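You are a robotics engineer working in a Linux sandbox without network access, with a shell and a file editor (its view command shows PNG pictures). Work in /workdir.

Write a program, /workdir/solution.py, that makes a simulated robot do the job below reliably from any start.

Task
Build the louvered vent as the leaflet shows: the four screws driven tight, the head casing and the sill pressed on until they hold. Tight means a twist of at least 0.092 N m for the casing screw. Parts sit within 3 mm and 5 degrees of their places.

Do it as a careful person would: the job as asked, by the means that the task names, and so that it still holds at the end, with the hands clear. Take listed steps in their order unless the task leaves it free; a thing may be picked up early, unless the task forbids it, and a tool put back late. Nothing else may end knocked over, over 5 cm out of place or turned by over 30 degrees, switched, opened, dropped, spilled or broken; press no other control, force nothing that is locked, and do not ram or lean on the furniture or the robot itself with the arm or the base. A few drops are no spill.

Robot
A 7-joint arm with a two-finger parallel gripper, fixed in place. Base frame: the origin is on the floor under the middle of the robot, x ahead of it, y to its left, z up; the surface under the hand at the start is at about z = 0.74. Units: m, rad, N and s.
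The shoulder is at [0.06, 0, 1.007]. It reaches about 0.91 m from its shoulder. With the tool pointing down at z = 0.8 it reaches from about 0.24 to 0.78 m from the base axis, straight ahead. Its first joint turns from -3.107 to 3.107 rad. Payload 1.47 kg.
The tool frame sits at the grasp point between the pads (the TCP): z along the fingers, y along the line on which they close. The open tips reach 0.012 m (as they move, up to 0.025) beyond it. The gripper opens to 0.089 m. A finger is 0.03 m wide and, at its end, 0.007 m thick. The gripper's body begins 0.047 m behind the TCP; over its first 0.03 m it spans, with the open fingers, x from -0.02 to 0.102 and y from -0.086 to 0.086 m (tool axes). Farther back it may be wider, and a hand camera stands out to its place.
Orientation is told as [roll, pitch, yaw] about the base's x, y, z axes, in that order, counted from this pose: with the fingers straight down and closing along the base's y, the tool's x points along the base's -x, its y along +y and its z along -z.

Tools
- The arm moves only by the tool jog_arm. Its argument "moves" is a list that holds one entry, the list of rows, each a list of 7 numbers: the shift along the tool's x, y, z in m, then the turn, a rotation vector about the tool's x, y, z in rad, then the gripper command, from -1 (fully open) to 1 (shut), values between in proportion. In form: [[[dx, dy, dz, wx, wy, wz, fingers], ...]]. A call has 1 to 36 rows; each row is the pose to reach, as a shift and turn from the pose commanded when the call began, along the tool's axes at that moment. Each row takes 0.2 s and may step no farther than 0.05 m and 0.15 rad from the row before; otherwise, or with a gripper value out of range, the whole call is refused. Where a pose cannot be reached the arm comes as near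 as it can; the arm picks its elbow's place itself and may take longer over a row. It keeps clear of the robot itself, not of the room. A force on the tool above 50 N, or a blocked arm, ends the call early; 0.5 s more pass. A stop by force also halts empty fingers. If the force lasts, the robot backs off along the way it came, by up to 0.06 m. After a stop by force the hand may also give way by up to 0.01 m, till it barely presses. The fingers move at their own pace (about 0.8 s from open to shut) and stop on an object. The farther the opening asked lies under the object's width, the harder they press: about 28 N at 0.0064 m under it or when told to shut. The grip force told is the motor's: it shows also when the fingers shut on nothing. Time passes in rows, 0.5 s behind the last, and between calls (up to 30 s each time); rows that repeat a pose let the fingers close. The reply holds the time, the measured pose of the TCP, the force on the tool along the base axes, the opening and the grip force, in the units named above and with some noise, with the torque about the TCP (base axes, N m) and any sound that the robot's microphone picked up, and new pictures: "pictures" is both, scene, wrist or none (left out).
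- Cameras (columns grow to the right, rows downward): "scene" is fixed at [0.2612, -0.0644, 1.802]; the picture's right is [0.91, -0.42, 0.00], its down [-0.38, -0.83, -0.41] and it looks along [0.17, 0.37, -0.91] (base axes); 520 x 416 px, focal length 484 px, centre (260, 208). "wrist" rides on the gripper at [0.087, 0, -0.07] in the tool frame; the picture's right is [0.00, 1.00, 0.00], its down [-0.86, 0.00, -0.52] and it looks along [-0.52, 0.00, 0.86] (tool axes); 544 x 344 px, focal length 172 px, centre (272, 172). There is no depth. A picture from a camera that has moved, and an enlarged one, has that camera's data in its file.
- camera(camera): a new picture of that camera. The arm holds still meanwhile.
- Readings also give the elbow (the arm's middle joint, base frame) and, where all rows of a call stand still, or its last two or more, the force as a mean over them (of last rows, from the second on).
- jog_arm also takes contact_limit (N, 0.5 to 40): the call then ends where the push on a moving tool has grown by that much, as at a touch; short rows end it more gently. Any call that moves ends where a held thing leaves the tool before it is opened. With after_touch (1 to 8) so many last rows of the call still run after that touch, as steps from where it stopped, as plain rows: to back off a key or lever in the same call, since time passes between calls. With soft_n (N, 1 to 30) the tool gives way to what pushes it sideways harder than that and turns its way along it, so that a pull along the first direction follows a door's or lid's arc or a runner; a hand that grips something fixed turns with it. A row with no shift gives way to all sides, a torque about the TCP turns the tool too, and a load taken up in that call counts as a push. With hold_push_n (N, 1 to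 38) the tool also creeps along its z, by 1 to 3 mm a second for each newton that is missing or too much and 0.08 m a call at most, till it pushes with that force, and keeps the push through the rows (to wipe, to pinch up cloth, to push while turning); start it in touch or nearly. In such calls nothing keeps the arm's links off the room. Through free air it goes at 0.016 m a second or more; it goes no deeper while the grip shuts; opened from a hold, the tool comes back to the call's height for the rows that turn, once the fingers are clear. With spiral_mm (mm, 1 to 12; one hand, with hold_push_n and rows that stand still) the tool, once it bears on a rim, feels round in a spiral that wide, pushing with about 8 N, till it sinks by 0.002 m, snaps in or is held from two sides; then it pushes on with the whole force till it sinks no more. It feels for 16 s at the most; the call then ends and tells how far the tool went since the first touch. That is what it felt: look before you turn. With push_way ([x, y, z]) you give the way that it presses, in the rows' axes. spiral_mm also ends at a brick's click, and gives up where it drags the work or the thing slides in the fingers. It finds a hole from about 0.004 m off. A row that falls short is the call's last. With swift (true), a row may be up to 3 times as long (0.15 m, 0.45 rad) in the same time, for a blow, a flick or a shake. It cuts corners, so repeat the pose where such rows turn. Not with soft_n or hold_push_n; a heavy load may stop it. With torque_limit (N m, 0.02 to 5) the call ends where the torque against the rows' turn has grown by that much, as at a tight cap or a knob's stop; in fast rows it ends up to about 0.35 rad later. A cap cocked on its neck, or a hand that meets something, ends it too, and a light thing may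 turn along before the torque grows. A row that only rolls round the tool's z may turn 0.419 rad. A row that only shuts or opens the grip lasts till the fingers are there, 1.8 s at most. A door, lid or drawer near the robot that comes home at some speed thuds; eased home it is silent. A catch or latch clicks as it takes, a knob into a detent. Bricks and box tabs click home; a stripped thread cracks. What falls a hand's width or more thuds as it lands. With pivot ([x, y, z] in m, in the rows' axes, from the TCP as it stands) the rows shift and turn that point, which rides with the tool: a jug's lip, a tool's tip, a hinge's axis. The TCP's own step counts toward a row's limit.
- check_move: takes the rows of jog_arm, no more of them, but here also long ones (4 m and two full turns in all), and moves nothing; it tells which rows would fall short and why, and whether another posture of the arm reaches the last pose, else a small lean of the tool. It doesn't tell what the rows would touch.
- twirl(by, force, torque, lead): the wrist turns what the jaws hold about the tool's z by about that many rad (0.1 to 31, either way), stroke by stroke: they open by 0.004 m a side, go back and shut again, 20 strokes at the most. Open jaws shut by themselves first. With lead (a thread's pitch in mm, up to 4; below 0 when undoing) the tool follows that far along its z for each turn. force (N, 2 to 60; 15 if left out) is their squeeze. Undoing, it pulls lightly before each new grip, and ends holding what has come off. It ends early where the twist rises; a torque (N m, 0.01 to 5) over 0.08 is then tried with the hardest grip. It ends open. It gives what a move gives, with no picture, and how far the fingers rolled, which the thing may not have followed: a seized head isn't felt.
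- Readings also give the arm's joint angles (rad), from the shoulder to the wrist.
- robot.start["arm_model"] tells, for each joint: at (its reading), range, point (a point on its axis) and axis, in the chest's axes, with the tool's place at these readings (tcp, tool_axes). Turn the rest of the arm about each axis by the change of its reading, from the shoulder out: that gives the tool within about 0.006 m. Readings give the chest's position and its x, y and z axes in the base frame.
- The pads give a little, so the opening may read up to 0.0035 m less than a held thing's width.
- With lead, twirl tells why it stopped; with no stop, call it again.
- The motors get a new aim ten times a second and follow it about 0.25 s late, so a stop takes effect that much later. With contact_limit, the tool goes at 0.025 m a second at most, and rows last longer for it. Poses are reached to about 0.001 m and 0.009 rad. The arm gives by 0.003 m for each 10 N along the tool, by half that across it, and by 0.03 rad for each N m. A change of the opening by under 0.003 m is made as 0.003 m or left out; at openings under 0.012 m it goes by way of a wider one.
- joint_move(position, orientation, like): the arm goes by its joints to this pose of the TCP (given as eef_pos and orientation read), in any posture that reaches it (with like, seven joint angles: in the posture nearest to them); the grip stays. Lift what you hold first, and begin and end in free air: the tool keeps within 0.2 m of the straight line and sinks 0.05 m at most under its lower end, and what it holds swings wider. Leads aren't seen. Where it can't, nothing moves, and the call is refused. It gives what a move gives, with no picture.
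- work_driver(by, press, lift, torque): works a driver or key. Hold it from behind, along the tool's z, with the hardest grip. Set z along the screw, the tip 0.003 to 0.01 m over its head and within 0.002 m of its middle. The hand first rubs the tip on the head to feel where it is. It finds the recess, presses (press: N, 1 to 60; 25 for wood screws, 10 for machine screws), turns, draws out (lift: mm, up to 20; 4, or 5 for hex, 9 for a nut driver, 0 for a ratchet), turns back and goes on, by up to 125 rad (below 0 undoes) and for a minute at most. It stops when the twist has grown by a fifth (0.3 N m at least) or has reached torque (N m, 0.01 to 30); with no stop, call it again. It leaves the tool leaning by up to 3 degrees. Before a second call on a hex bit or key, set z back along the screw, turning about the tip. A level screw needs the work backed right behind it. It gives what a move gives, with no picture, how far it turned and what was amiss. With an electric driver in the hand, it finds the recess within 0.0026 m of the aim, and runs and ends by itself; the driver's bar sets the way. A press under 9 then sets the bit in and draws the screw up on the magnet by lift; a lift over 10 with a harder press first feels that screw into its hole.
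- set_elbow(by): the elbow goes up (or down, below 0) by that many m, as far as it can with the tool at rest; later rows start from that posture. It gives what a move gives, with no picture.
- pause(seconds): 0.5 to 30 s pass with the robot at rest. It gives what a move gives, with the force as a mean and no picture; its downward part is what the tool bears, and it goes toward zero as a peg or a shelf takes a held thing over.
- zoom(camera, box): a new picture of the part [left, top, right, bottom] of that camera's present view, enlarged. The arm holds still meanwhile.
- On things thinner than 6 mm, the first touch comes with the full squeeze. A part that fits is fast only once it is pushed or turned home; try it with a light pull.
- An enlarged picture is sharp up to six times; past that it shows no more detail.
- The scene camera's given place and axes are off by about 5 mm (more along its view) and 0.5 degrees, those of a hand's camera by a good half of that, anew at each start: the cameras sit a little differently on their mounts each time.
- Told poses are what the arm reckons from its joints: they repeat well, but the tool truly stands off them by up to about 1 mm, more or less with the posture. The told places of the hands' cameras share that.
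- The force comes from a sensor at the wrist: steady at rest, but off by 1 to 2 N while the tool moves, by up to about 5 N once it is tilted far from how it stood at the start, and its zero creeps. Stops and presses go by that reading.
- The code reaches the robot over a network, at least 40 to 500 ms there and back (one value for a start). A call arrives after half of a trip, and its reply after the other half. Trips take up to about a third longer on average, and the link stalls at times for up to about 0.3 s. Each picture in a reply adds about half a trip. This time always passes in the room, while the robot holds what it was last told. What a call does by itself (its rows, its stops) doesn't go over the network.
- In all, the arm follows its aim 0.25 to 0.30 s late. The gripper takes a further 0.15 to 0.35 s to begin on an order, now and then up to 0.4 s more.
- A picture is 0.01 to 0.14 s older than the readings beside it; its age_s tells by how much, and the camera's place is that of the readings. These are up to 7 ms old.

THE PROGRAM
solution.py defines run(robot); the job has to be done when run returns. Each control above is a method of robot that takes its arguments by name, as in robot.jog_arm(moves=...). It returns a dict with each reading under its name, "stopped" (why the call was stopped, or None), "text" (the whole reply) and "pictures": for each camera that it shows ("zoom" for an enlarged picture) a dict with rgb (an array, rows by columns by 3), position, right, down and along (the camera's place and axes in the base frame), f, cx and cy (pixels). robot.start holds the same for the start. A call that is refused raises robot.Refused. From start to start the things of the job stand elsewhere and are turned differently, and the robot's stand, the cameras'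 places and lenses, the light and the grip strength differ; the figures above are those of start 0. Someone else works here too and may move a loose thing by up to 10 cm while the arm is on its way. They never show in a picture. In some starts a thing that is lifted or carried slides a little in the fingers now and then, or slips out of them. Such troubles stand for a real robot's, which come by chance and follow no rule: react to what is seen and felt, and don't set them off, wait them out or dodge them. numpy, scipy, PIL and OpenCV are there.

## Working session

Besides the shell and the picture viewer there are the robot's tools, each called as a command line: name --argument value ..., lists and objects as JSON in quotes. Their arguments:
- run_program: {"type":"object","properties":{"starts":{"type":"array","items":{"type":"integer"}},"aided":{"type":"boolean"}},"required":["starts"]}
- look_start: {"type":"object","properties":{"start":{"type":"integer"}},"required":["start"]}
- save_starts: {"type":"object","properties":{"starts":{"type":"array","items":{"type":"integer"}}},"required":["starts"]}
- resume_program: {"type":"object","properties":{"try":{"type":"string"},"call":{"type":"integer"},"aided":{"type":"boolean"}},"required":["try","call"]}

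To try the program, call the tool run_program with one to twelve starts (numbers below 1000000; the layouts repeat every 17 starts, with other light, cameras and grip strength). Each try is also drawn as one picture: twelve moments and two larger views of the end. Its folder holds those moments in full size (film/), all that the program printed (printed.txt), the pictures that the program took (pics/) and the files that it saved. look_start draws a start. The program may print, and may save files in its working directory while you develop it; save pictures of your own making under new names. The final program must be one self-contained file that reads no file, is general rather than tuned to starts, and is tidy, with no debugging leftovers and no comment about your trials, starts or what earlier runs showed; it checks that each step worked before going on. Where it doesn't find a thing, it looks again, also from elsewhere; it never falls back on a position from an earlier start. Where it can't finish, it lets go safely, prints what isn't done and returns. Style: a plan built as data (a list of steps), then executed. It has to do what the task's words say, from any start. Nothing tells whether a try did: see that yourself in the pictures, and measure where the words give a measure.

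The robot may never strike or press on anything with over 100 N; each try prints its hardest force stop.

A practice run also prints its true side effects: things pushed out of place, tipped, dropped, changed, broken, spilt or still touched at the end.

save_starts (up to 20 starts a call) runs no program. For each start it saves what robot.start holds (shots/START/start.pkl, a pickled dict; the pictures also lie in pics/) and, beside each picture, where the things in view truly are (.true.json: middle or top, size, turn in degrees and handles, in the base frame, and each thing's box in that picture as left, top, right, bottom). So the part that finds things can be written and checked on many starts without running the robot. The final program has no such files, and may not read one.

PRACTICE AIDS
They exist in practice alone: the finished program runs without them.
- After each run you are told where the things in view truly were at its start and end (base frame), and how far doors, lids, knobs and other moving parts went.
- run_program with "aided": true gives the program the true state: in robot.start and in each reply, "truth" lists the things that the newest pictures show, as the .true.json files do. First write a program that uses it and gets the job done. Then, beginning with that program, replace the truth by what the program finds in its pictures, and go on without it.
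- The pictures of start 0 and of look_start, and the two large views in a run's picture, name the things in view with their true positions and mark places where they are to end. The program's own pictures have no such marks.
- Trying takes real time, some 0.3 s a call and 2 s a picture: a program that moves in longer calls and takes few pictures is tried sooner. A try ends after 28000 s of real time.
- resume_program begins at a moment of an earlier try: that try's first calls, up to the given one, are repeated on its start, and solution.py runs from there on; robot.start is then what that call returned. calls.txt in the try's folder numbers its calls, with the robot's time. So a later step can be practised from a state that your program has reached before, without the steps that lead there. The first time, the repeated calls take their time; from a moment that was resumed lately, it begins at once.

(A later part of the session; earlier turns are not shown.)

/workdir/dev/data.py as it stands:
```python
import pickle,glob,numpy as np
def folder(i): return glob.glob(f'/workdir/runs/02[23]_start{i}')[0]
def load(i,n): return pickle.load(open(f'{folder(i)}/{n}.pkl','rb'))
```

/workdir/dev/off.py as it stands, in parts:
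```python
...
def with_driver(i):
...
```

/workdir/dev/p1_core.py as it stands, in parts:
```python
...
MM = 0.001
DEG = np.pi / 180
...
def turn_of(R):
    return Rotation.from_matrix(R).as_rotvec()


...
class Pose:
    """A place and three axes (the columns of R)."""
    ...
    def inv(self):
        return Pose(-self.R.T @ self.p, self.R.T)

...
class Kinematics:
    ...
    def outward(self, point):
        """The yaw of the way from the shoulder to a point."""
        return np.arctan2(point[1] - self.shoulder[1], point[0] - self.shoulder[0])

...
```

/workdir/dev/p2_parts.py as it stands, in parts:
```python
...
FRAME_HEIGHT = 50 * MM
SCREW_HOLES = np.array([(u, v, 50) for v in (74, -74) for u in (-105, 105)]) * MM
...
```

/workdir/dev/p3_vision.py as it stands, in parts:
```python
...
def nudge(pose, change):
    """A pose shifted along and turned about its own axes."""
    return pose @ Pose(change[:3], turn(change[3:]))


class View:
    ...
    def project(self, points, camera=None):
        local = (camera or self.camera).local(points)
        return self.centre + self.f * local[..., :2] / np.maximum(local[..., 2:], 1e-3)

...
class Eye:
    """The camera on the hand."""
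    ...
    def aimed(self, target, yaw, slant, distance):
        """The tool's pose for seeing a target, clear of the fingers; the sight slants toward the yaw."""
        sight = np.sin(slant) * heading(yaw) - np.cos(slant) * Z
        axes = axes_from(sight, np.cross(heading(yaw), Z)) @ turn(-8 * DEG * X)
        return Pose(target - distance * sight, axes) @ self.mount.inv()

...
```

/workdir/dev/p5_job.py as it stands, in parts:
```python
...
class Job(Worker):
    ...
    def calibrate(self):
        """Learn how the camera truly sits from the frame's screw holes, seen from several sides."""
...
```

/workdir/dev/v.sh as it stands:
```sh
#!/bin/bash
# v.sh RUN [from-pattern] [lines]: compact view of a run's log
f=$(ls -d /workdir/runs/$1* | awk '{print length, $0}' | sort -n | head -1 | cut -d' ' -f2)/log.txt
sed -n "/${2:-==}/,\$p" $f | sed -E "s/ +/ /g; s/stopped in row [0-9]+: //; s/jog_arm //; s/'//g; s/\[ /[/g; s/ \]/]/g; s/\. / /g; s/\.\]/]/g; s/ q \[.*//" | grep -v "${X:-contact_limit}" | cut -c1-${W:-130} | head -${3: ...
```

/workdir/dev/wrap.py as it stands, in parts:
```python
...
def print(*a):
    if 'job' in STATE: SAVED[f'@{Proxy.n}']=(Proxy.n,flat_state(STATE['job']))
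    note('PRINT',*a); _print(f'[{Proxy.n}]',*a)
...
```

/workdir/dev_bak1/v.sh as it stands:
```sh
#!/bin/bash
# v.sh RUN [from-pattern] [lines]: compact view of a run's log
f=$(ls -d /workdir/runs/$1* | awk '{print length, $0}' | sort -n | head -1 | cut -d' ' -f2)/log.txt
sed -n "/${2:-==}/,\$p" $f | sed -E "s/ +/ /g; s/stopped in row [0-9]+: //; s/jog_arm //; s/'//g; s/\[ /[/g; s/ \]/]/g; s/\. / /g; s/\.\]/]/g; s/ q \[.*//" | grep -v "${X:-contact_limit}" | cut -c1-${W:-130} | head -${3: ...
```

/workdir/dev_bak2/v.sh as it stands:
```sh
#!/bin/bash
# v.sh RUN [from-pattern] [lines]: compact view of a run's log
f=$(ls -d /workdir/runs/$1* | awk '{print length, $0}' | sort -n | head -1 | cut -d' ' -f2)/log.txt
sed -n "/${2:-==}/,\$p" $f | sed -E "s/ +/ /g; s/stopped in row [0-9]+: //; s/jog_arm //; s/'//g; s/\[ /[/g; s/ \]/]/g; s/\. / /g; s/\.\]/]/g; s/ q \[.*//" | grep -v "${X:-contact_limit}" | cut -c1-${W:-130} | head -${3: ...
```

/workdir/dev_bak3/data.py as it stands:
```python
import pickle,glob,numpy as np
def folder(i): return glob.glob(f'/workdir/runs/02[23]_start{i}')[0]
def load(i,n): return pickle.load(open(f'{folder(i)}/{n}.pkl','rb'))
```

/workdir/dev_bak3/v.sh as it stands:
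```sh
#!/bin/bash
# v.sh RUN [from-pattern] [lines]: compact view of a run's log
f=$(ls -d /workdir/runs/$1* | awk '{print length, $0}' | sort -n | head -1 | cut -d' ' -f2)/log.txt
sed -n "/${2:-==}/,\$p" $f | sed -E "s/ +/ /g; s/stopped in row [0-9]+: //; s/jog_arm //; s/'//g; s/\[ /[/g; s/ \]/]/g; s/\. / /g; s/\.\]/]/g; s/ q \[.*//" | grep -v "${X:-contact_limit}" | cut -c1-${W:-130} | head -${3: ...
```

run_program --starts '[27,29,31,18,24,30,32]'

```text
start 27: the program ran to its end; ended at 1088 s after 596 calls; force stops 0; side effects: none; picture: runs/058_start27/film.png
truly, at the start (base frame, m): louver slat middle [0.126, 0.479, 0.774], turned 45.0 degrees; louver slat middle [0.146, 0.499, 0.774], turned 45.0 degrees; louver slat middle [0.166, 0.519, 0.774], turned 45.0 degrees; louver slat middle [0.185, 0.539, 0.774], turned 45.0 degrees; louver slat middle [0.205, 0.559, 0.774], turned 45.0 degrees; louver slat middle [0.225, 0.578, 0.774], turned 45.0 degrees; louver slat middle [0.245, 0.598, 0.774], turned 45.0 degrees; louver slat middle [0.265, 0.618, 0.774], turned 45.0 degrees; louver slat middle [0.284, 0.638, 0.774], turned 45.0 degrees; side casing middle [0.333, 0.217, 0.746], turned -48.0 degrees; side casing middle [0.36, 0.293, 0.746], turned -39.0 degrees; head casing middle [0.551, 0.13, 0.755], turned -66.0 degrees; dark sill middle [0.629, 0.05, 0.753], turned -49.0 degrees; casing screw middle [0.609, 0.256, 0.743], turned 42.0 degrees; electric cross screwdriver middle [0.758, 0.249, 0.899], turned -65.0 degrees; cross screwdriver middle [0.794, 0.174, 0.841], turned -65.0 degrees
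truly, at the end (base frame, m): louver slat middle [0.385, 0.472, 0.767], turned -45.0 degrees; louver slat middle [0.542, 0.313, 0.767], turned -45.0 degrees; louver slat middle [0.523, 0.333, 0.767], turned -45.0 degrees; louver slat middle [0.503, 0.353, 0.767], turned -45.0 degrees; louver slat middle [0.484, 0.373, 0.767], turned -45.0 degrees; louver slat middle [0.464, 0.393, 0.767], turned -45.0 degrees; louver slat middle [0.444, 0.413, 0.767], turned -45.0 degrees; louver slat middle [0.424, 0.433, 0.767], turned -45.0 degrees; louver slat middle [0.405, 0.452, 0.767], turned -45.0 degrees; side casing middle [0.412, 0.341, 0.796], turned -45.0 degrees; side casing middle [0.516, 0.445, 0.796], turned -45.0 degrees; head casing middle [0.581, 0.276, 0.805], turned -45.0 degrees; dark sill middle [0.354, 0.503, 0.804], turned 135.0 degrees; casing screw middle [0.442, 0.519, 0.793], turned 0.0 degrees; casing screw middle [0.486, 0.266, 0.793], turned 16.0 degrees; casing screw middle [0.337, 0.414, 0.793], turned 37.0 degrees
truly, parts that move: way bar (green end pushed in: it drives in; red: o slides from -5 (shut) to 5 (open) mm: 5 at the start, 5 to 5 on the way, 5 at the end; electric cross screwdriver shaft turns from 0 (shut) to 360 (open) degrees: -0 at the start, -7596.4 to -0 on the way, -7596.4 at the end
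[477] drive screw 3: the screw is not tight
[596] The vent is built.

start 29: the program ran to its end; ended at 564 s after 328 calls; force stops 0; side effects: none; picture: runs/058_start29/film.png
truly, at the start (base frame, m): louver slat middle [0.161, 0.373, 0.774], turned 45.0 degrees; louver slat middle [0.181, 0.393, 0.774], turned 45.0 degrees; louver slat middle [0.201, 0.413, 0.774], turned 45.0 degrees; louver slat middle [0.221, 0.433, 0.774], turned 45.0 degrees; louver slat middle [0.241, 0.452, 0.774], turned 45.0 degrees; louver slat middle [0.26, 0.472, 0.774], turned 45.0 degrees; louver slat middle [0.28, 0.492, 0.774], turned 45.0 degrees; louver slat middle [0.3, 0.512, 0.774], turned 45.0 degrees; louver slat middle [0.32, 0.532, 0.774], turned 45.0 degrees; side casing middle [0.302, 0.157, 0.746], turned -45.0 degrees; side casing middle [0.439, 0.146, 0.746], turned -42.0 degrees; head casing middle [0.587, -0.011, 0.755], turned -49.0 degrees; dark sill middle [0.643, -0.035, 0.753], turned -45.0 degrees; casing screw middle [0.412, 0.024, 0.743], turned -146.0 degrees; electric cross screwdriver middle [0.7, 0.144, 0.899], turned -37.0 degrees; cross screwdriver middle [0.768, 0.095, 0.841], turned -37.0 degrees
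truly, at the end (base frame, m): louver slat middle [0.418, 0.366, 0.767], turned 135.0 degrees; louver slat middle [0.577, 0.208, 0.767], turned -45.0 degrees; louver slat middle [0.557, 0.227, 0.767], turned -45.0 degrees; louver slat middle [0.537, 0.247, 0.767], turned -45.0 degrees; louver slat middle [0.517, 0.266, 0.767], turned -45.0 degrees; louver slat middle [0.497, 0.286, 0.767], turned -45.0 degrees; louver slat middle [0.478, 0.306, 0.767], turned -45.0 degrees; louver slat middle [0.459, 0.327, 0.767], turned -45.0 degrees; louver slat middle [0.439, 0.346, 0.767], turned -45.0 degrees; side casing middle [0.55, 0.339, 0.796], turned -45.0 degrees; side casing middle [0.445, 0.234, 0.796], turned -45.0 degrees; head casing middle [0.587, -0.011, 0.755], turned -49.0 degrees; dark sill middle [0.643, -0.035, 0.753], turned -45.0 degrees; vent frame middle [0.498, 0.286, 0.769], turned -45.0 degrees; vent leaflet middle [0.659, 0.44, 0.873], turned -42.0 degrees
truly, parts that move: way bar (green end pushed in: it drives in; red: o slides from -5 (shut) to 5 (open) mm: 5 at the start, 5 to 5 on the way, 5 at the end
[271] check the far side casing: the casing's hole is not over the frame's
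[274] check the far side casing: the casing's hole is not over the frame's
[301] check the near side casing: the casing's hole is not over the frame's
[304] check the near side casing: the casing's hole is not over the frame's
[309] check the near side casing: the casing's hole is not over the frame's
[314] check the near side casing: the casing's hole is not over the frame's
[319] check the near side casing: the casing's hole is not over the frame's
[325] check the near side casing: the casing's hole is not over the frame's
[326] check the near side casing: no way to look there
[327] check the near side casing: no way to look there
[328] Not done: check the near side casing and the steps after it

start 31: the program ran to its end; ended at 1181 s after 576 calls; force stops 0; side effects: none; picture: runs/058_start31/film.png
truly, at the start (base frame, m): louver slat middle [0.232, 0.515, 0.774], turned 45.0 degrees; louver slat middle [0.252, 0.535, 0.774], turned 45.0 degrees; louver slat middle [0.272, 0.554, 0.774], turned 45.0 degrees; louver slat middle [0.291, 0.574, 0.774], turned 45.0 degrees; louver slat middle [0.311, 0.594, 0.774], turned 45.0 degrees; louver slat middle [0.331, 0.614, 0.774], turned 45.0 degrees; louver slat middle [0.351, 0.633, 0.774], turned 45.0 degrees; louver slat middle [0.371, 0.653, 0.774], turned 45.0 degrees; louver slat middle [0.39, 0.673, 0.774], turned 45.0 degrees; side casing middle [0.426, 0.254, 0.746], turned -41.0 degrees; side casing middle [0.458, 0.363, 0.746], turned -41.0 degrees; head casing middle [0.659, 0.18, 0.755], turned 154.0 degrees; dark sill middle [0.765, 0.113, 0.753], turned -43.0 degrees; casing screw middle [0.867, -0.005, 0.743], turned -97.0 degrees; casing screw middle [0.724, -0.026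, 0.743], turned 28.0 degrees
truly, at the end (base frame, m): louver slat middle [0.491, 0.508, 0.767], turned -45.0 degrees; louver slat middle [0.648, 0.348, 0.767], turned -45.0 degrees; louver slat middle [0.629, 0.368, 0.767], turned -45.0 degrees; louver slat middle [0.609, 0.388, 0.767], turned -45.0 degrees; louver slat middle [0.59, 0.409, 0.767], turned -45.0 degrees; louver slat middle [0.57, 0.429, 0.767], turned -45.0 degrees; louver slat middle [0.55, 0.448, 0.767], turned -45.0 degrees; louver slat middle [0.53, 0.468, 0.767], turned -45.0 degrees; louver slat middle [0.511, 0.488, 0.767], turned -45.0 degrees; side casing middle [0.518, 0.376, 0.796], turned -45.0 degrees; side casing middle [0.622, 0.48, 0.796], turned 135.0 degrees; head casing middle [0.687, 0.311, 0.805], turned -45.0 degrees; dark sill middle [0.46, 0.538, 0.804], turned -45.0 degrees; casing screw middle [0.592, 0.301, 0.793], turned -50.0 degrees; casing screw middle [0.443, 0.45, 0.793], turned -66.0 degrees; casing screw middle [0.696, 0.406, 0.793], turned -48.0 degrees
truly, parts that move: way bar (green end pushed in: it drives in; red: o slides from -5 (shut) to 5 (open) mm: 5 at the start, 5 to 5 on the way, 5 at the end
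[576] The vent is built.

start 18: the program ran to its end; ended at 1076 s after 587 calls; force stops 0; side effects: none; picture: runs/058_start18/film.png
truly, at the start (base frame, m): louver slat middle [0.055, 0.55, 0.774], turned 45.0 degrees; louver slat middle [0.075, 0.57, 0.774], turned 45.0 degrees; louver slat middle [0.095, 0.59, 0.774], turned 45.0 degrees; louver slat middle [0.115, 0.61, 0.774], turned 45.0 degrees; louver slat middle [0.134, 0.629, 0.774], turned 45.0 degrees; louver slat middle [0.154, 0.649, 0.774], turned 45.0 degrees; louver slat middle [0.174, 0.669, 0.774], turned 45.0 degrees; louver slat middle [0.194, 0.689, 0.774], turned 45.0 degrees; louver slat middle [0.214, 0.708, 0.774], turned 45.0 degrees; side casing middle [0.229, 0.303, 0.746], turned -43.0 degrees; side casing middle [0.344, 0.324, 0.746], turned 136.0 degrees; head casing middle [0.478, 0.186, 0.755], turned -44.0 degrees; dark sill middle [0.77, 0.156, 0.753], turned -14.0 degrees; casing screw middle [0.351, 0.155, 0.743], turned -99.0 degrees; vent frame middle [0.393, 0.463, 0.769], turned -45.0 degrees; electric cross screwdriver middle [0.613, 0.307, 0.899], turned -24.0 degrees
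truly, at the end (base frame, m): louver slat middle [0.314, 0.544, 0.767], turned -45.0 degrees; louver slat middle [0.471, 0.385, 0.767], turned -45.0 degrees; louver slat middle [0.452, 0.405, 0.767], turned -45.0 degrees; louver slat middle [0.432, 0.425, 0.767], turned -45.0 degrees; louver slat middle [0.412, 0.444, 0.767], turned -45.0 degrees; louver slat middle [0.392, 0.464, 0.767], turned -45.0 degrees; louver slat middle [0.372, 0.484, 0.767], turned -45.0 degrees; louver slat middle [0.353, 0.504, 0.767], turned -45.0 degrees; louver slat middle [0.333, 0.523, 0.767], turned -45.0 degrees; side casing middle [0.445, 0.516, 0.796], turned -45.0 degrees; side casing middle [0.341, 0.412, 0.796], turned -45.0 degrees; head casing middle [0.509, 0.347, 0.805], turned -45.0 degrees; dark sill middle [0.282, 0.574, 0.804], turned -45.0 degrees; casing screw middle [0.414, 0.337, 0.793], turned 22.0 degrees; casing screw middle [0.266, 0.486, 0.793], turned 49.0 degrees; casing screw middle [0.371, 0.59, 0.793], turned -48.0 degrees
truly, parts that move: way bar (green end pushed in: it drives in; red: o slides from -5 (shut) to 5 (open) mm: 5 at the start, 5 to 5 on the way, 5 at the end; electric cross screwdriver shaft turns from 0 (shut) to 360 (open) degrees: -0.1 at the start, -7589.9 to -0.1 on the way, -7589.9 at the end
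[216] far side casing: the side casing is no longer seen where it was
[529] set the sill on: no sill was found
[587] The vent is built.

start 24: the program ran to its end; ended at 917 s after 542 calls; force stops 0; side effects: none; picture: runs/058_start24/film.png
truly, at the start (base frame, m): louver slat middle [0.126, 0.409, 0.774], turned 45.0 degrees; louver slat middle [0.146, 0.428, 0.774], turned 45.0 degrees; louver slat middle [0.166, 0.448, 0.774], turned 45.0 degrees; louver slat middle [0.185, 0.468, 0.774], turned 45.0 degrees; louver slat middle [0.205, 0.488, 0.774], turned 45.0 degrees; louver slat middle [0.225, 0.508, 0.774], turned 45.0 degrees; louver slat middle [0.245, 0.527, 0.774], turned 45.0 degrees; louver slat middle [0.265, 0.547, 0.774], turned 45.0 degrees; louver slat middle [0.284, 0.567, 0.774], turned 45.0 degrees; side casing middle [0.306, 0.164, 0.746], turned -45.0 degrees; side casing middle [0.34, 0.254, 0.746], turned -48.0 degrees; head casing middle [0.555, 0.053, 0.755], turned -45.0 degrees; dark sill middle [0.654, 0.06, 0.753], turned -47.0 degrees; casing screw middle [0.474, 0.055, 0.743], turned -121.0 degrees; vent frame middle [0.463, 0.322, 0.769], turned -45.0 degrees; electric cross screwdriver middle [0.773, 0.228, 0.899], turned -35.0 degrees
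truly, at the end (base frame, m): louver slat middle [0.384, 0.402, 0.767], turned 135.0 degrees; louver slat middle [0.543, 0.244, 0.767], turned -45.0 degrees; louver slat middle [0.522, 0.263, 0.767], turned -45.0 degrees; louver slat middle [0.503, 0.283, 0.767], turned -45.0 degrees; louver slat middle [0.483, 0.303, 0.767], turned -45.0 degrees; louver slat middle [0.463, 0.323, 0.767], turned -45.0 degrees; louver slat middle [0.443, 0.343, 0.767], turned -45.0 degrees; louver slat middle [0.423, 0.362, 0.767], turned -45.0 degrees; louver slat middle [0.404, 0.382, 0.767], turned -45.0 degrees; side casing middle [0.411, 0.27, 0.796], turned 135.0 degrees; side casing middle [0.515, 0.375, 0.796], turned -45.0 degrees; head casing middle [0.58, 0.206, 0.805], turned -45.0 degrees; dark sill middle [0.353, 0.433, 0.804], turned -45.0 degrees; casing screw middle [0.485, 0.196, 0.793], turned -27.0 degrees; casing screw middle [0.59, 0.301, 0.793], turned -26.0 degrees; casing screw middle [0.337, 0.344, 0.793], turned 51.0 degrees
truly, parts that move: way bar (green end pushed in: it drives in; red: o slides from -5 (shut) to 5 (open) mm: 5 at the start, 5 to 5 on the way, 5 at the end; electric cross screwdriver shaft turns from 0 (shut) to 360 (open) degrees: 0.3 at the start, -7444.1 to 0.3 on the way, -7444.1 at the end
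[542] The vent is built.

start 30: the program ran to its end; ended at 953 s after 559 calls; force stops 0; side effects: none; picture: runs/058_start30/film.png
truly, at the start (base frame, m): louver slat middle [0.055, 0.479, 0.774], turned 45.0 degrees; louver slat middle [0.075, 0.499, 0.774], turned 45.0 degrees; louver slat middle [0.095, 0.519, 0.774], turned 45.0 degrees; louver slat middle [0.115, 0.539, 0.774], turned 45.0 degrees; louver slat middle [0.134, 0.559, 0.774], turned 45.0 degrees; louver slat middle [0.154, 0.578, 0.774], turned 45.0 degrees; louver slat middle [0.174, 0.598, 0.774], turned 45.0 degrees; louver slat middle [0.194, 0.618, 0.774], turned 45.0 degrees; louver slat middle [0.214, 0.638, 0.774], turned 45.0 degrees; side casing middle [0.254, 0.204, 0.746], turned -48.0 degrees; side casing middle [0.3, 0.302, 0.746], turned -46.0 degrees; head casing middle [0.48, 0.165, 0.755], turned -45.0 degrees; dark sill middle [0.551, 0.045, 0.753], turned -39.0 degrees; vent frame middle [0.393, 0.392, 0.769], turned -45.0 degrees
truly, at the end (base frame, m): louver slat middle [0.313, 0.472, 0.767], turned -45.0 degrees; louver slat middle [0.471, 0.314, 0.767], turned -45.0 degrees; louver slat middle [0.452, 0.334, 0.767], turned -45.0 degrees; louver slat middle [0.432, 0.353, 0.767], turned -45.0 degrees; louver slat middle [0.412, 0.373, 0.767], turned -45.0 degrees; louver slat middle [0.393, 0.393, 0.767], turned -45.0 degrees; louver slat middle [0.373, 0.413, 0.767], turned -45.0 degrees; louver slat middle [0.353, 0.433, 0.767], turned -45.0 degrees; louver slat middle [0.333, 0.453, 0.767], turned -45.0 degrees; side casing middle [0.445, 0.445, 0.796], turned 135.0 degrees; side casing middle [0.341, 0.341, 0.796], turned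 135.0 degrees; head casing middle [0.509, 0.276, 0.805], turned -45.0 degrees; dark sill middle [0.282, 0.503, 0.804], turned -45.0 degrees; casing screw middle [0.371, 0.52, 0.793], turned 57.0 degrees; casing screw middle [0.415, 0.266, 0.793], turned -21.0 degrees; casing screw middle [0.266, 0.415, 0.793], turned 10.0 degrees
truly, parts that move: way bar (green end pushed in: it drives in; red: o slides from -5 (shut) to 5 (open) mm: 5 at the start, 5 to 5 on the way, 5 at the end; electric cross screwdriver shaft turns from 0 (shut) to 360 (open) degrees: -15.7 at the start, -7633.3 to -15.7 on the way, -7633.3 at the end
[358] stand screw 3: the screw is no longer seen where it was
[559] The vent is built.

start 32: the program ran to its end; ended at 869 s after 486 calls; force stops 0; side effects: none; picture: runs/058_start32/film.png
truly, at the start (base frame, m): louver slat middle [0.328, 0.2, 0.774], turned 0.0 degrees; louver slat middle [0.356, 0.2, 0.774], turned 0.0 degrees; louver slat middle [0.384, 0.2, 0.774], turned 0.0 degrees; louver slat middle [0.412, 0.2, 0.774], turned 0.0 degrees; louver slat middle [0.44, 0.2, 0.774], turned 0.0 degrees; louver slat middle [0.468, 0.2, 0.774], turned 0.0 degrees; louver slat middle [0.496, 0.2, 0.774], turned 0.0 degrees; louver slat middle [0.524, 0.2, 0.774], turned 0.0 degrees; louver slat middle [0.552, 0.2, 0.774], turned 0.0 degrees; side casing middle [0.289, -0.032, 0.746], turned -87.0 degrees; side casing middle [0.379, -0.128, 0.746], turned -95.0 degrees; head casing middle [0.363, -0.357, 0.755], turned -79.0 degrees; dark sill middle [0.38, -0.43, 0.753], turned -90.0 degrees; casing screw middle [0.267, -0.505, 0.743], turned 129.0 degrees; casing screw middle [0.289, -0.561,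 0.743], turned -105.0 degrees; casing screw middle [0.463, -0.465, 0.743], turned -110.0 degrees
truly, at the end (base frame, m): louver slat middle [0.505, 0.013, 0.767], turned 90.0 degrees; louver slat middle [0.504, -0.211, 0.767], turned 90.0 degrees; louver slat middle [0.505, -0.183, 0.767], turned 90.0 degrees; louver slat middle [0.505, -0.155, 0.767], turned 90.0 degrees; louver slat middle [0.504, -0.127, 0.767], turned -90.0 degrees; louver slat middle [0.505, -0.099, 0.767], turned -90.0 degrees; louver slat middle [0.505, -0.071, 0.767], turned -90.0 degrees; louver slat middle [0.504, -0.043, 0.767], turned -90.0 degrees; louver slat middle [0.505, -0.015, 0.767], turned -90.0 degrees; side casing middle [0.578, -0.099, 0.796], turned 90.0 degrees; side casing middle [0.43, -0.1, 0.796], turned -90.0 degrees; head casing middle [0.363, -0.357, 0.755], turned -79.0 degrees; dark sill middle [0.38, -0.43, 0.753], turned -90.0 degrees; casing screw middle [0.578, 0.006, 0.803], turned -118.0 degrees; casing screw middle [0.578, -0.204, 0.803], turned -90.0 degrees; casing screw middle [0.407, -0.265, 0.743], turned 43.0 degrees
truly, parts that move: way bar (green end pushed in: it drives in; red: o slides from -5 (shut) to 5 (open) mm: 5 at the start, 5 to 5 on the way, 5 at the end
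[378] stand screw 3: the screw slipped out of the fingers
[383] stand screw 3: no way to take or shift the screw
[428] stand screw 4: no way to take or shift the screw
[434] stand screw 4: no way to take or shift the screw
[439] stand screw 4: no way to take or shift the screw
[451] stand screw 4: no way to take or shift the screw
[456] stand screw 4: no way to take or shift the screw
[468] stand screw 4: no way to take or shift the screw
[473] stand screw 4: no way to take or shift the screw
[485] stand screw 4: no way to take or shift the screw
[486] Not done: stand screw 4 and the steps after it
```

```bash
cd /workdir/dev && W=150 ./v.sh 058_start29 "== measure the frame once" 70; S=0.6 python3 lg.py 4 058_start29 268-330
```

```text
[244] == measure the frame once more t 436.1
[246] hole [-104.3 73.4 49.3]
[247] hole [105.3 73.5 49.3]
[248] hole [-104.5 -74.7 49.3]
[249] hole [105.4 -74.6 49.3]
[249] LOCATE [0.5 -0.6 0] 0.021285107392310137 0.2399116677644381
[249] == far side casing t 438.5
[251] search cream [(0.82, -47, -232), (0.81, 54, -142)]
[253] search cream [(0.80, 54, -142), (0.80, -49, -230), (0.67, 20, -141)]
[254] fit side casing share 0.90 at [-49.6 -230.7 0] d [0.3 1.1 0] [0 0 0.7]
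[254] fit side casing share 0.90 at [-49.6 -230.7 0] d [-0.3 -1.1 0] [0 0 0.7]
[258] fit side casing share 1.00 at [-50.6 -230.6 0] d [-1 0 0] [0 0 0.1]
[260] feel short 0.1 tcp [-35.3 -230.7 25.1]
[261] shut side casing True 32.0 tool z [0 0 -100]
[265] feel short 3.1 tcp [15.8 74 76.2]
[267] == check the far side casing t 464.4
[269] UNWIND [-0.1 -0 0.9 2.2 0.1 0.5 -0.1] [0.6 -0 0.2 2.2 0 0.5 -0] took 1.8000000000000114
[271] hole [-105 76.2 63]
[271] PRINT check the far side casing: the casings hole is not over the frames
[274] hole [-104.7 76.3 63]
[274] PRINT check the far side casing: the casings hole is not over the frames
[277] hole [-104.8 75.9 63]
[279] hole [105.2 72 63]
[279] == near side casing t 482.2
[281] search cream [(0.77, 58, -142), (0.66, 22, -144), (0.64, 94, -140)]
[282] fit side casing share 1.00 at [55.5 -142.8 0] d [2.5 0.7 0] [0 0 0.9]
[282] fit side casing share 1.00 at [55.5 -142.8 0] d [-2.5 -0.7 0] [0 0 0.9]
[286] fit side casing share 0.97 at [53.9 -140.5 0] d [-1.5 2.3 0] [0 0 -0]
[288] feel short 0.3 tcp [29 -141.4 25.3]
[289] shut side casing True 32.0 tool z [-0 -0 -100]
[293] feel short 10.2 tcp [-24.8 -73.7 83.5]
[296] {hold_push_n: 10, spiral_mm: 4} stop: it sank and bears again, or is held from two sides; the commanded pose is now the measured one [] F [-0.2,
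[296] SPIRAL 0.19999999999997797 [-2.8 0.4 0.2]
[298] == check the near side casing t 512.5
[301] hole [-106.7 -72.5 63]
[301] PRINT check the near side casing: the casings hole is not over the frames
[304] hole [-107 -73.1 63]
[304] PRINT check the near side casing: the casings hole is not over the frames
[307] hole [-106.5 -73.4 63]
[309] hole [102.9 -76.2 63]
[309] PRINT check the near side casing: the casings hole is not over the frames
[312] hole [-106.8 -73.5 63]
[314] hole [102.7 -76.4 63]
[314] PRINT check the near side casing: the casings hole is not over the frames
[317] hole [-106.5 -73.9 63]
[319] hole [102.9 -76.8 63]
[319] PRINT check the near side casing: the casings hole is not over the frames
[325] hole [-108.6 -72.6 63]
[325] PRINT check the near side casing: the casings hole is not over the frames
[326] PRINT check the near side casing: no way to look there
[327] PRINT check the near side casing: no way to look there
[328] PRINT Not done: check the near side casing and the steps after it
```

View /workdir/pics/a.png

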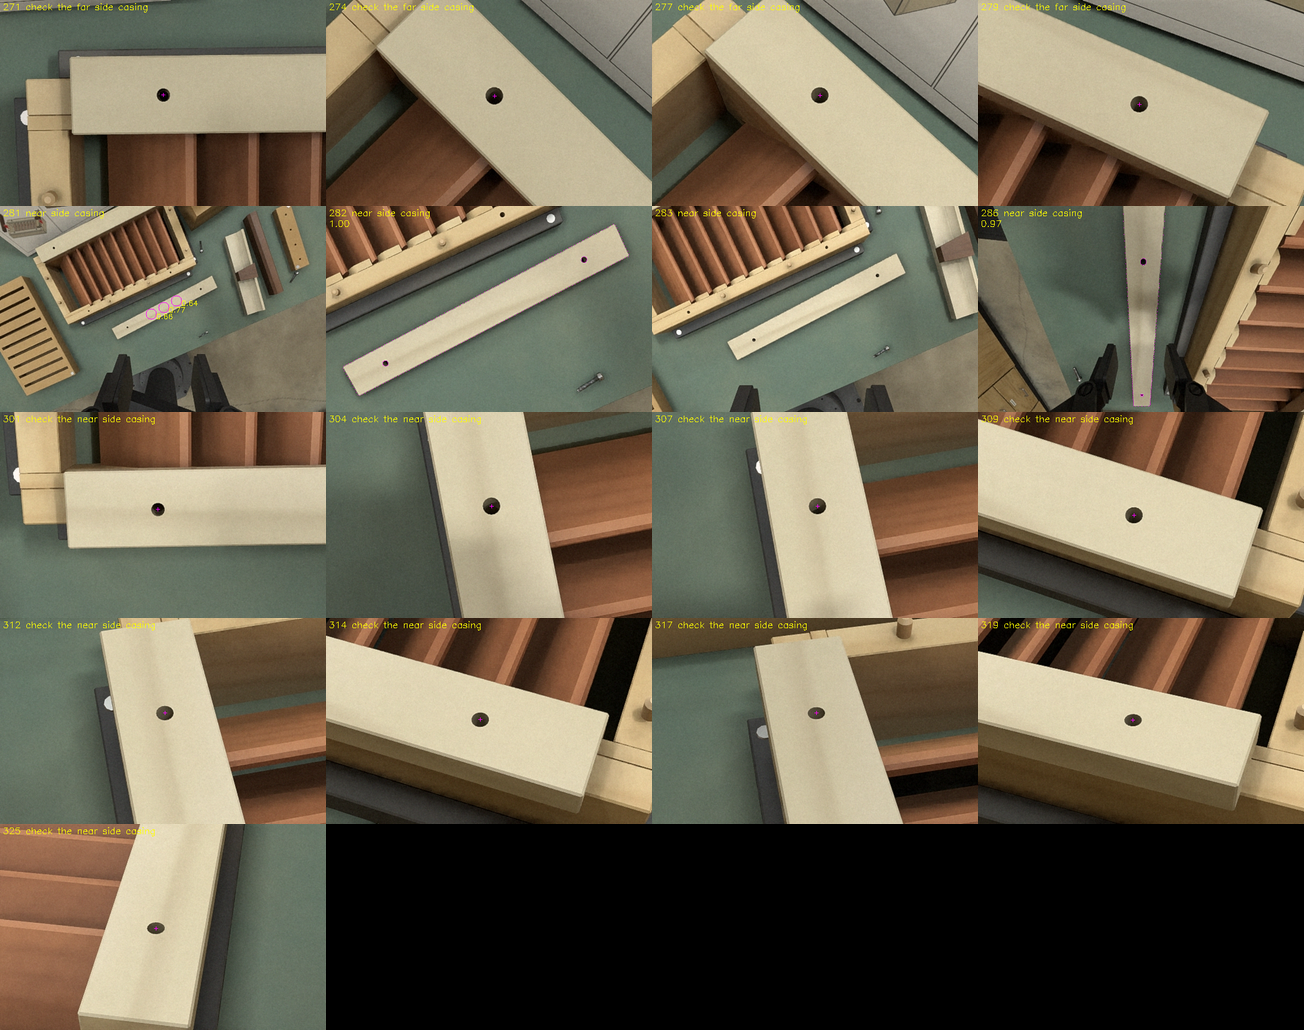

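```bash
cd /workdir/dev && for r in 29 27 31 18 24 30 32; do echo "== $r"; grep -E " cal " /workdir/runs/058_start$r/log.txt | tail -1 | sed -E "s/ +/ /g"; grep -E "LOCATE" /workdir/runs/058_start$r/log.txt | sed -E 's/(\.[0-9][0-9])[0-9]+/\1/g; s/ +/ /g' | tr '\n' ' '; echo; sed -n '/== check the far/,/== stand screw 1/p' /workdir/runs/058_start$r/log.txt | grep -E "hole \[|SPIRAL|feel short" | sed -E 's/ tcp.*//; s/ +/ /g; s/^\[[0-9]+\]//' | head -7| tr '\n' ' '; echo; done; grep -n "hole \|cal " /workdir/runs/058_start29/log.txt | head -40 | sed -E 's/ +/ /g' | cut -d' ' -f2- | tr '\n' ';'
```

```text
== 29
[39] cal [ 1.9 -1.7 0.7] [-1.5 -3.3 -2.3] frame [499.2 286.2 740.7] -44.17 miss 0.13
[86] LOCATE [-0.7 0.2 0. ] -0.02 0.33 [249] LOCATE [ 0.5 -0.6 0. ] 0.02 0.23 
 hole [-105. 76.2 63. ]  hole [-104.7 76.3 63. ]  hole [-104.8 75.9 63. ]  hole [105.2 72. 63. ]  feel short 0.3  feel short 10.2  SPIRAL 0.19999999999997797 [-2.8 0.4 0.2] 
== 27
[37] cal [ 1. 0.4 -5.6] [-0.3 -1. -0.1] frame [463.3 391.8 740.4] -45.04 miss 0.06
[78] LOCATE [-0.7 0.2 0. ] 0.01 0.07 [198] LOCATE [0.1 0.6 0. ] 0.00 0.04 
 hole [-104.7 74.2 63. ]  hole [105.1 72.2 63. ]  feel short -0.5  feel short 9.6  hole [-104.8 -73.7 63. ]  hole [105. -73.8 63. ] 
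== 31
[36] cal [ 1. 0.7 -5.1] [-1.4 -0.4 -3.1] frame [569.5 427.6 740.1] -45.09 miss 0.15
[81] LOCATE [-0.8 0.1 0. ] -0.00 0.11 [202] LOCATE [0.2 0.1 0. ] -0.00 0.17 
 hole [-105.4 73.6 63. ]  hole [104.8 73.9 63. ]  feel short -1.1  feel short 3.0  hole [-104.6 -74. 63. ]  hole [105.3 -73.4 63. ] 
== 18
[38] cal [-1.4 -0.6 0.8] [-1.2 1. -1.1] frame [392.2 462.4 739.6] -44.97 miss 0.08
[82] LOCATE [-0.4 0.4 0. ] 0.01 0.20 [207] LOCATE [-0.2 0.2 0. ] 0.03 0.14 
 hole [-104.9 73.3 63. ]  hole [105.1 74.3 63. ]  feel short -0.5  feel short 2.9  hole [-104.7 -74.1 63. ]  hole [105.4 -74.2 63. ] 
== 24
[36] cal [-0.8 -1.5 -6.4] [ 2.9 1.7 -0.9] frame [462.9 321.3 740.3] -45.03 miss 0.08
[78] LOCATE [-0.6 0.3 0. ] 0.00 0.14 [198] LOCATE [-0. -0.1 0. ] -0.04 0.17 
 hole [-105.3 73.3 63. ]  hole [104.6 74.6 63. ]  feel short 0.1  feel short 2.2  hole [-105. -74.4 63. ]  hole [105.1 -74.1 63. ] 
== 30
[38] cal [1. 0.7 2.6] [-0.9 -1.8 -0.3] frame [392.3 392.2 740. ] -45.24 miss 0.06
[79] LOCATE [-0.2 0.3 0. ] 4.42e-05 0.08 [196] LOCATE [-0.7 0.2 0. ] -0.02 0.14 
 hole [-104.7 73.5 63. ]  hole [105.3 74.3 63. ]  feel short 2.2  feel short 9.8  hole [-104.4 -74.6 63. ]  hole [105.3 -72.9 63. ] 
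== 32
[40] cal [-2.3 3.8 -1. ] [-1.8 -2.9 0.8] frame [ 504.4 -100.2 739.8] -90.13 miss 0.09
[82] LOCATE [-0.7 -0.6 0. ] 0.00 0.03 [208] LOCATE [ 0. -0. 0.] 0.01 0.06 
 hole [-105.4 74. 63. ]  hole [104.7 74.2 63. ]  feel short 2.5  feel short 2.8  hole [-104.6 -74.4 63. ]  hole [105.4 -74. 63. ] 
hole [-107.5 72.8 49.3];hole [103.5 75.3 49.3];hole [-105.8 -75.6 49.3];hole [105.1 -73.6 49.3];cal [ 0. 0. -0.] [-0.8 -1.7 -0.2] frame [498.1 286. 741.7] -44.38 miss 0.05;hole [-103.8 73.5 49.3];hole [106.2 73.6 49.3];hole [-103.8 -74.2 49.3];hole [106. -74.3 49.3];cal [ 0.8 -0.5 -0.2] [-0.4 -1.9 -0.4] frame [499.1 285.8 741.7] -44.37 miss 0.05;hole [-104.5 72.7 49.3];hole [104.7 73.4 49.3];hole [-104.5 -74.8 49.3];hole [104.8 -74.7 49.3];cal [ 1.9 -1. 1.1] [-0.4 -3.3 -1. ] frame [499.3 286. 740.2] -44.30 miss 0.10;hole [-105. 73.9 49.3];hole [105.4 74.1 49.3];hole [-104.9 -74.2 49.3];hole [105.4 -74.3 49.3];cal [ 1.4 -1.2 1. ] [-1. -2.7 -0.9] frame [499.2 285.9 740.4] -44.31 miss 0.10;hole [-105.8 74.7 49.3];hole [104.7 75. 49.3];hole [-105.9 -73.1 49.3];hole [104.7 -73.3 49.3];cal [ 2.4 -1.4 1.1] [-0.8 -3.9 -2.2] frame [499.4 286.1 740.3] -44.18 miss 0.17;hole [-105.4 73.5 49.3];hole [104.9 73.6 49.3];hole [-105.3 -74.4 49.3];hole [104.3 -74.6 49.3];cal [ 1.9 -1.7 0.7] [-1.5 -3.3 -2.3] frame [499.2 286.2 740.7] -44.17 miss 0.13;hole [-105.9 74.5 49.3];hole [104.5 74.4 49.3];hole [-105.7 -73.9 49.3];hole [104.4 -74. 49.3];hole [-104.3 73.4 49.3];hole [105.3 73.5 49.3];hole [-104.5 -74.7 49.3];hole [105.4 -74.6 49.3];hole [-105. 76.2 63. ];PRINT check the far side casing: the casing's hole is not over the frame's;
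```

```bash
cd /workdir/dev && cat > t54.py <<'E'
exec(open('/workdir/dev/off.py').read())
np.set_printoptions(precision=2)
j=with_driver(12); rng=np.random.default_rng(0)
class V(View):
    def __init__(s,told): s.told=s.camera=told; s.f=172*3; s.centre=np.zeros(2)
def trial(views,kin=0.35*MM,ang=0.0012):
    true=nudge(Pose(),rng.normal(size=6)*np.array([3*MM]*3+[0.005]*3)); S=[]
    yaw=j.arm.model.outward(j.frame.p)
    for u,v,swing,slant,d in views:
        told=j.eye.aimed(j.frame@(u*MM,v*MM,FRAME_HEIGHT),yaw+swing*DEG,slant*DEG,d)@j.eye.mount
        real=nudge(told@true,rng.normal(size=6)*np.array([kin]*3+[ang]*3)); vw=V(told)
        for h in SCREW_HOLES:
            px=vw.project(j.frame@h,real)
            if abs(px[0])<3*265 and -3*165<px[1]<3*110: S.append((vw,h,px+rng.normal(size=2)*0.3))
    f,miss=j.eye.calibrate(S,j.frame) if 0 else Eye.calibrate(j.eye,S,j.frame)
    d=j.frame.inv()@f; e=true.inv()@j.eye.correction
    return np.r_[d.p*1000,d.yaw/DEG,turn_of(e.R)/DEG,e.p*1000,miss*1000,len(S)]
sets={'now':[(0,0,0,0,.38),(0,0,80,-10,.27),(0,0,40,25,.3),(0,0,0,0,.22),(0,0,-40,25,.3),(0,0,-80,-10,.27)],
'ends':[(0,0,0,0,.38),(0,0,80,-10,.27),(0,0,40,25,.3),(-150,0,0,0,.22),(150,0,0,0,.22),(0,0,-40,25,.3),(0,0,-80,-10,.27)],
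'ends2':[(0,0,0,0,.38),(-120,0,80,0,.27),(-120,0,0,20,.25),(-150,0,0,0,.22),(150,0,0,0,.22),(120,0,0,20,.25),(120,0,-80,0,.27)],
'ends3':[(0,0,0,0,.38),(0,0,80,-10,.27),(0,0,40,25,.3),(-150,0,0,0,.22),(-130,-74,0,0,.18),(130,-74,0,0,.18),(150,0,0,0,.22),(0,0,-40,25,.3),(0,0,-80,-10,.27)],
}
for k,s in sets.items():
    r=np.array([trial(s) for _ in range(80)]); print(k,np.sqrt((r**2).mean(0)))
E
python3 t54.py
```

```text
now [ 0.3   0.28  1.03  0.52  0.17  0.17  0.52  0.95  0.98  0.98  0.26 24.  ]
ends [ 0.27  0.28  0.87  0.14  0.14  0.09  0.13  0.54  0.82  0.88  0.24 28.  ]
ends2 [ 0.36  0.31  1.2   0.11  0.1   0.06  0.11  0.47  0.63  1.18  0.26 26.88]
ends3 [ 0.23  0.28  0.84  0.11  0.12  0.06  0.11  0.39  0.67  0.85  0.27 32.18]
```

```bash
cd /workdir/dev && python3 - <<'E'
s=open('t54.py').read()
i=s.index("sets={"); k=s.index("for k,s in")
s=s[:i]+'''sets={'a':[(0,0,0,0,.38),(0,0,80,-10,.27),(-150,0,0,0,.2),(0,0,40,30,.28),(0,0,-40,30,.28),(150,0,0,0,.2),(0,0,-80,-10,.27)],
'b':[(0,0,0,0,.38),(-150,0,80,0,.2),(-150,0,0,0,.2),(0,0,0,30,.25),(150,0,0,0,.2),(150,0,-80,0,.2)],
'c':[(0,0,0,0,.38),(0,0,80,-10,.25),(-150,0,0,0,.18),(0,0,40,30,.25),(0,0,0,0,.17),(0,0,-40,30,.25),(150,0,0,0,.18),(0,0,-80,-10,.25)],
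'd':[(0,0,0,0,.38),(0,0,80,-10,.25),(-150,-40,0,0,.18),(-100,0,20,30,.25),(0,0,0,0,.17),(100,0,-20,30,.25),(150,-40,0,0,.18),(0,0,-80,-10,.25)],
'e':[(0,0,0,0,.38),(0,0,80,0,.2),(-140,-40,0,0,.18),(0,0,40,30,.25),(0,0,-40,30,.25),(140,-40,0,0,.18),(0,0,-80,0,.2)],
}
'''+s[k:].replace('80','150')
open('t55.py','w').write(s)
E
python3 t55.py; W=170 ./v.sh 058_start32 "== stand screw 3" 42
```

```text
a [ 0.29  0.27  0.71  0.14  0.12  0.08  0.13  0.48  0.68  0.8   0.25 28.  ]
b [ 0.3   0.26  1.06  0.11  0.15  0.08  0.1   0.44  0.67  1.08  0.23 20.  ]
c [ 0.26  0.29  0.66  0.14  0.12  0.08  0.14  0.41  0.6   0.65  0.27 31.69]
d [ 0.27  0.29  0.75  0.1   0.13  0.07  0.1   0.45  0.65  0.78  0.25 29.1 ]
e [ 0.25  0.24  0.86  0.13  0.15  0.08  0.13  0.42  0.71  0.84  0.25 26.4 ]
[337] == stand screw 3 t 638.4
[339] UNWIND [-0.5 -0.2 -0.7 2.3 -0.2 0.6 0.2] [-1.2 -0.2 0 2.3 0 0.5 -0] took 1.6999999999999318
[341] search thin steel [(0.20, 393, -181), (0.20, 330, -244), (0.19, 510, -277)]
[344] search thin steel [(0.22, 374, -224), (0.21, 391, -182), (0.19, 344, -277)]
[346] search thin steel [(0.52, 424, -19), (0.52, 366, -28), (0.30, 425, 11)]
[347] fit screw share 1.00 at [365.7 -28.7 0] d [0.6 -0.3 0] [0 0 1.1]
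[347] fit screw share 0.46 at [366.2 -51.8 0] d [-0.7 -0.2 0] [0 0 1.5]
[348] PINCH 0.015000000000000001 0.0 0.0
[351] fit screw share 0.95 at [365.6 -28.6 0] d [-0.1 -0.1 0] [0 0 0.2]
[353] feel short 3.5 tcp [365.5 -28.4 25.5]
[355] shut screw True 8.8 tool z [-0 -0 -100]
[359] feel short 3.7 tcp [485.7 -57.7 26.3]
[363] search thin steel [(0.50, 424, -19), (0.50, 486, -59), (0.27, 486, -29)]
[364] fit screw share 1.00 at [485.8 -58.6 0] d [0.9 -0.1 0] [0 0 0.6]
[364] fit screw share 0.54 at [485.3 -35.6 0] d [-0.9 -0.4 0] [0 0 2.2]
[365] PINCH 0.02 0.0 54.99999999999999
[370] UNWIND [-1.9 0.9 1 1.6 0.3 0.7 -1.5] [-1.2 0.6 0 1.5 1.1 1 -1.9] took 2.2000000000000455
[372] fit screw share 0.59 at [486.3 -59.2 0] d [-0.6 -0.4 0] [0 0 0.3]
[374] feel short 3.6 tcp [486.6 -69.5 26.8]
[376] shut screw True 8.8 tool z [-1 82 -57]
[378] {} stop: the held thing left the tool; the commanded pose is now the measured one [] F [0.3, -0.1, -0.2] M [0.01, 0.07, 0.02] gap 0.0 z 0.8658
[378] FOLLOW the held thing left the tool; the commanded pose is now the measured one
[378] PRINT stand screw 3: the screw slipped out of the fingers
[381] search thin steel [(0.43, 157, -106), (0.26, 177, -72), (0.21, 67, -135)]
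[382] fit screw share 0.74 at [156.7 -105.2 0] d [-0.1 0.6 0] [0 0 -2.4]
[382] fit screw share 0.54 at [172.3 -88 0] d [-0.1 -1.3 0] [0 0 4.9]
[383] PRINT stand screw 3: no way to take or shift the screw
[386] search thin steel [(0.50, 424, -19), (0.24, 426, 11), (0.23, 373, -83)]
[387] fit screw share 1.00 at [423.8 -18.5 0] d [0.4 0.2 0] [0 0 -1.8]
[387] fit screw share 0.49 at [426.3 4.4 0] d [-0.4 0.8 0] [0 0 -3.3]
[388] PINCH 0.02 0.0 0.0
[391] fit screw share 0.95 at [423.7 -18.9 0] d [-0.3 0 0] [0 0 -0.1]
[393] feel short 3.5 tcp [424.5 -18.7 25.5]
[395] shut screw True 8.8 tool z [-0 0 -100]
[398] feel short 3.6 tcp [454.2 -18.5 25.5]
[402] search thin steel [(0.47, 453, -17), (0.24, 441, 10), (0.20, 416, -44)]
[403] fit screw share 1.00 at [453.7 -17.4 0] d [-0.3 -0.9 0] [0 0 1.6]
[403] fit screw share 0.44 at [443.6 3.4 0] d [0.3 0.1 0] [0 0 2.2]
[404] PINCH 0.02 0.0 54.99999999999999
[407] fit screw share 0.61 at [453.9 -17.9 0] d [-0.6 0.1 0] [0 0 -0.1]
[409] feel short 3.6 tcp [458.8 -27.3 26.8]
[411] shut screw True 8.8 tool z [-35 74 -57]
```

```bash
cd /workdir/dev && S=0.8 python3 lg.py 3 058_start32 381 382 383 && W=170 ./v.sh 058_start32 "== stand screw 4" 12;  W=150 X='UNWIND' ./v.sh 058_start27 "== drive screw 3" 24; W=150 ./v.sh 058_start18 "== set the sill" 22
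```

```text
[419] == stand screw 4 t 780.6
[421] search thin steel [(0.44, 158, -105), (0.23, 179, -278), (0.22, 188, -189), (0.21, 259, -241)]
[422] search thin steel [(0.51, 157, -105), (0.28, 180, -85), (0.25, 182, -169), (0.23, 254, -40)]
[423] search thin steel [(0.20, 292, -235), (0.20, 397, -186), (0.19, 343, -223), (0.18, 521, -163)]
[424] search thin steel [(0.24, 424, -41), (0.20, 342, -21), (0.18, 491, 30), (0.17, 472, 56)]
[426] search thin steel [(0.50, 158, -106), (0.27, 180, -85), (0.22, 130, -94)]
[427] fit screw share 1.00 at [157.7 -105.4 0] d [0.4 0.5 0] [0 0 -2.2]
[427] fit screw share 0.61 at [174 -89.3 0] d [-0.2 0.1 0] [0 0 -1.2]
[428] PRINT stand screw 4: no way to take or shift the screw
[431] search thin steel [(0.49, 157, -106), (0.27, 129, -95), (0.26, 180, -84)]
[432] fit screw share 0.02 at [176 -87 0] d [5 -0.5 0] [0 0 2.7]
[432] fit screw share 0.09 at [162.6 -100.2 0] d [-0.8 -0.3 0] [0 0 2.1]
[468] == drive screw 3 t 878.7
[471] {contact_limit: 3} stop: touch [] F [0.0, 0.0, -3.0] M [0.02, 0.04, 0.02] gap 0.0422 z 1.0047
[471] feel short 3.9 tcp [-58.9 -73.4 264.3]
[473] BIT 0.7019895 [1 -0.8 -0] [0.7 0.5 201.3] [True]
[476] feel short 0.8 tcp [-103.8 -73.6 269.1]
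[476] drive [0 0 0] 0.004794189730874409
[477] PRINT drive screw 3: the screw is not tight
[481] {contact_limit: 3} stop: touch [] F [-0.3, -0.2, -3.0] M [0.03, 0.01, -0.01] gap 0.0422 z 1.0098
[481] feel short 9.1 tcp [-54.1 -73.4 269.4]
[483] BIT 0.67273784 [-5.4 0 -0] [0.7 0.5 206.4] [True]
[486] {contact_limit: 3} stop: touch [] F [0.0, -0.4, -3.4] M [0.0, -0.01, -0.01] gap 0.0422 z 1.0232
[486] feel short 9.3 tcp [-103.8 -73.4 282.8]
[486] drive [0 0 0] 0.013308844600746295
[487] {hold_push_n: 8} stop: [] F [-0.8, -2.0, 3.6] M [-0.29, 0.17, 0.01] gap 0.0422 z 1.0199
[488] {hold_push_n: 10} stop: [] F [-1.2, -1.9, 4.9] M [-0.27, 0.2, 0.0] gap 0.0422 z 1.0165
[489] {hold_push_n: 10} stop: [] F [-1.1, -2.1, 4.8] M [-0.31, 0.17, 0.0] gap 0.0422 z 1.0126
[490] {hold_push_n: 10} stop: [heard: click] F [-1.0, -1.5, 7.0] M [-0.21, 0.19, 0.48] gap 0.0422 z 1.0105
[494] == drive screw 4 t 918.9
[497] {contact_limit: 3} stop: touch [] F [-0.3, -0.3, -2.8] M [0.05, -0.01, -0.02] gap 0.0422 z 1.0098
[497] feel short 3.9 tcp [60.9 -74 269.4]
[499] BIT 0.58639985 [0.2 0.2 -0] [0.7 0.5 206.4] [True]
[502] {contact_limit: 3} stop: touch [] F [0.0, -0.4, -2.9] M [-0.03, -0.05, -0.01] gap 0.0422 z 1.0215
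[502] feel short 7.7 tcp [106.7 -74.4 281.1]
[502] drive [0 0 0] 0.01169928244151014
[514] == set the sill on t 951.6
[516] search dark [(0.17, 404, -106), (0.17, 402, -137)]
[518] search dark [(0.43, 484, 49), (0.34, 501, 23)]
[520] search dark [(0.60, 484, 49), (0.50, 501, 23), (0.47, 467, 74)]
[521] fit sill share 0.55 at [484.5 48.5 0] d [-0.6 -0.2 0] [0 0 1.2]
[521] fit sill share 0.55 at [484.5 48.5 0] d [0.6 0.2 0] [0 0 1.2]
[522] fit sill share 0.01 at [498.8 25 0] d [2.4 0.9 0] [0 0 -2.1]
[522] fit sill share 0.01 at [498.8 25 0] d [-2.4 -0.9 0] [0 0 -2.1]
[523] fit sill share 0.01 at [466.9 77.4 0] d [2.6 -1.5 0] [0 0 -2.1]
[523] fit sill share 0.01 at [466.9 77.4 0] d [-2.6 1.5 0] [0 0 -2.1]
[525] UNWIND [0.9 0 0.6 1.8 -0 0.9 0] [0.9 0 0.6 1.8 -0 0.9 0] took 1.5
[527] search dark [(0.15, -317, 65), (0.15, -364, -108)]
[529] search dark [(0.17, 53, -31), (0.16, -231, -128)]
[529] PRINT set the sill on: no sill was found
[532] search dark [(0.16, 404, -106), (0.16, 402, -137)]
[534] search dark [(0.43, 486, 47), (0.34, 503, 17)]
[536] search dark [(0.59, 484, 49), (0.48, 501, 23), (0.46, 467, 74)]
[537] fit sill share 0.72 at [484.4 48.7 0] d [-0.4 -0.3 0] [0 0 1.2]
[537] fit sill share 0.72 at [484.4 48.7 0] d [0.4 0.3 0] [0 0 1.2]
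[541] fit sill share 0.82 at [484.5 48 0] d [-0.6 0.4 0] [0 0 0.1]
[543] feel short 0.9 tcp [482.8 51.4 38.4]
[544] shut sill True 22.9 tool z [-15 25 -96]
```

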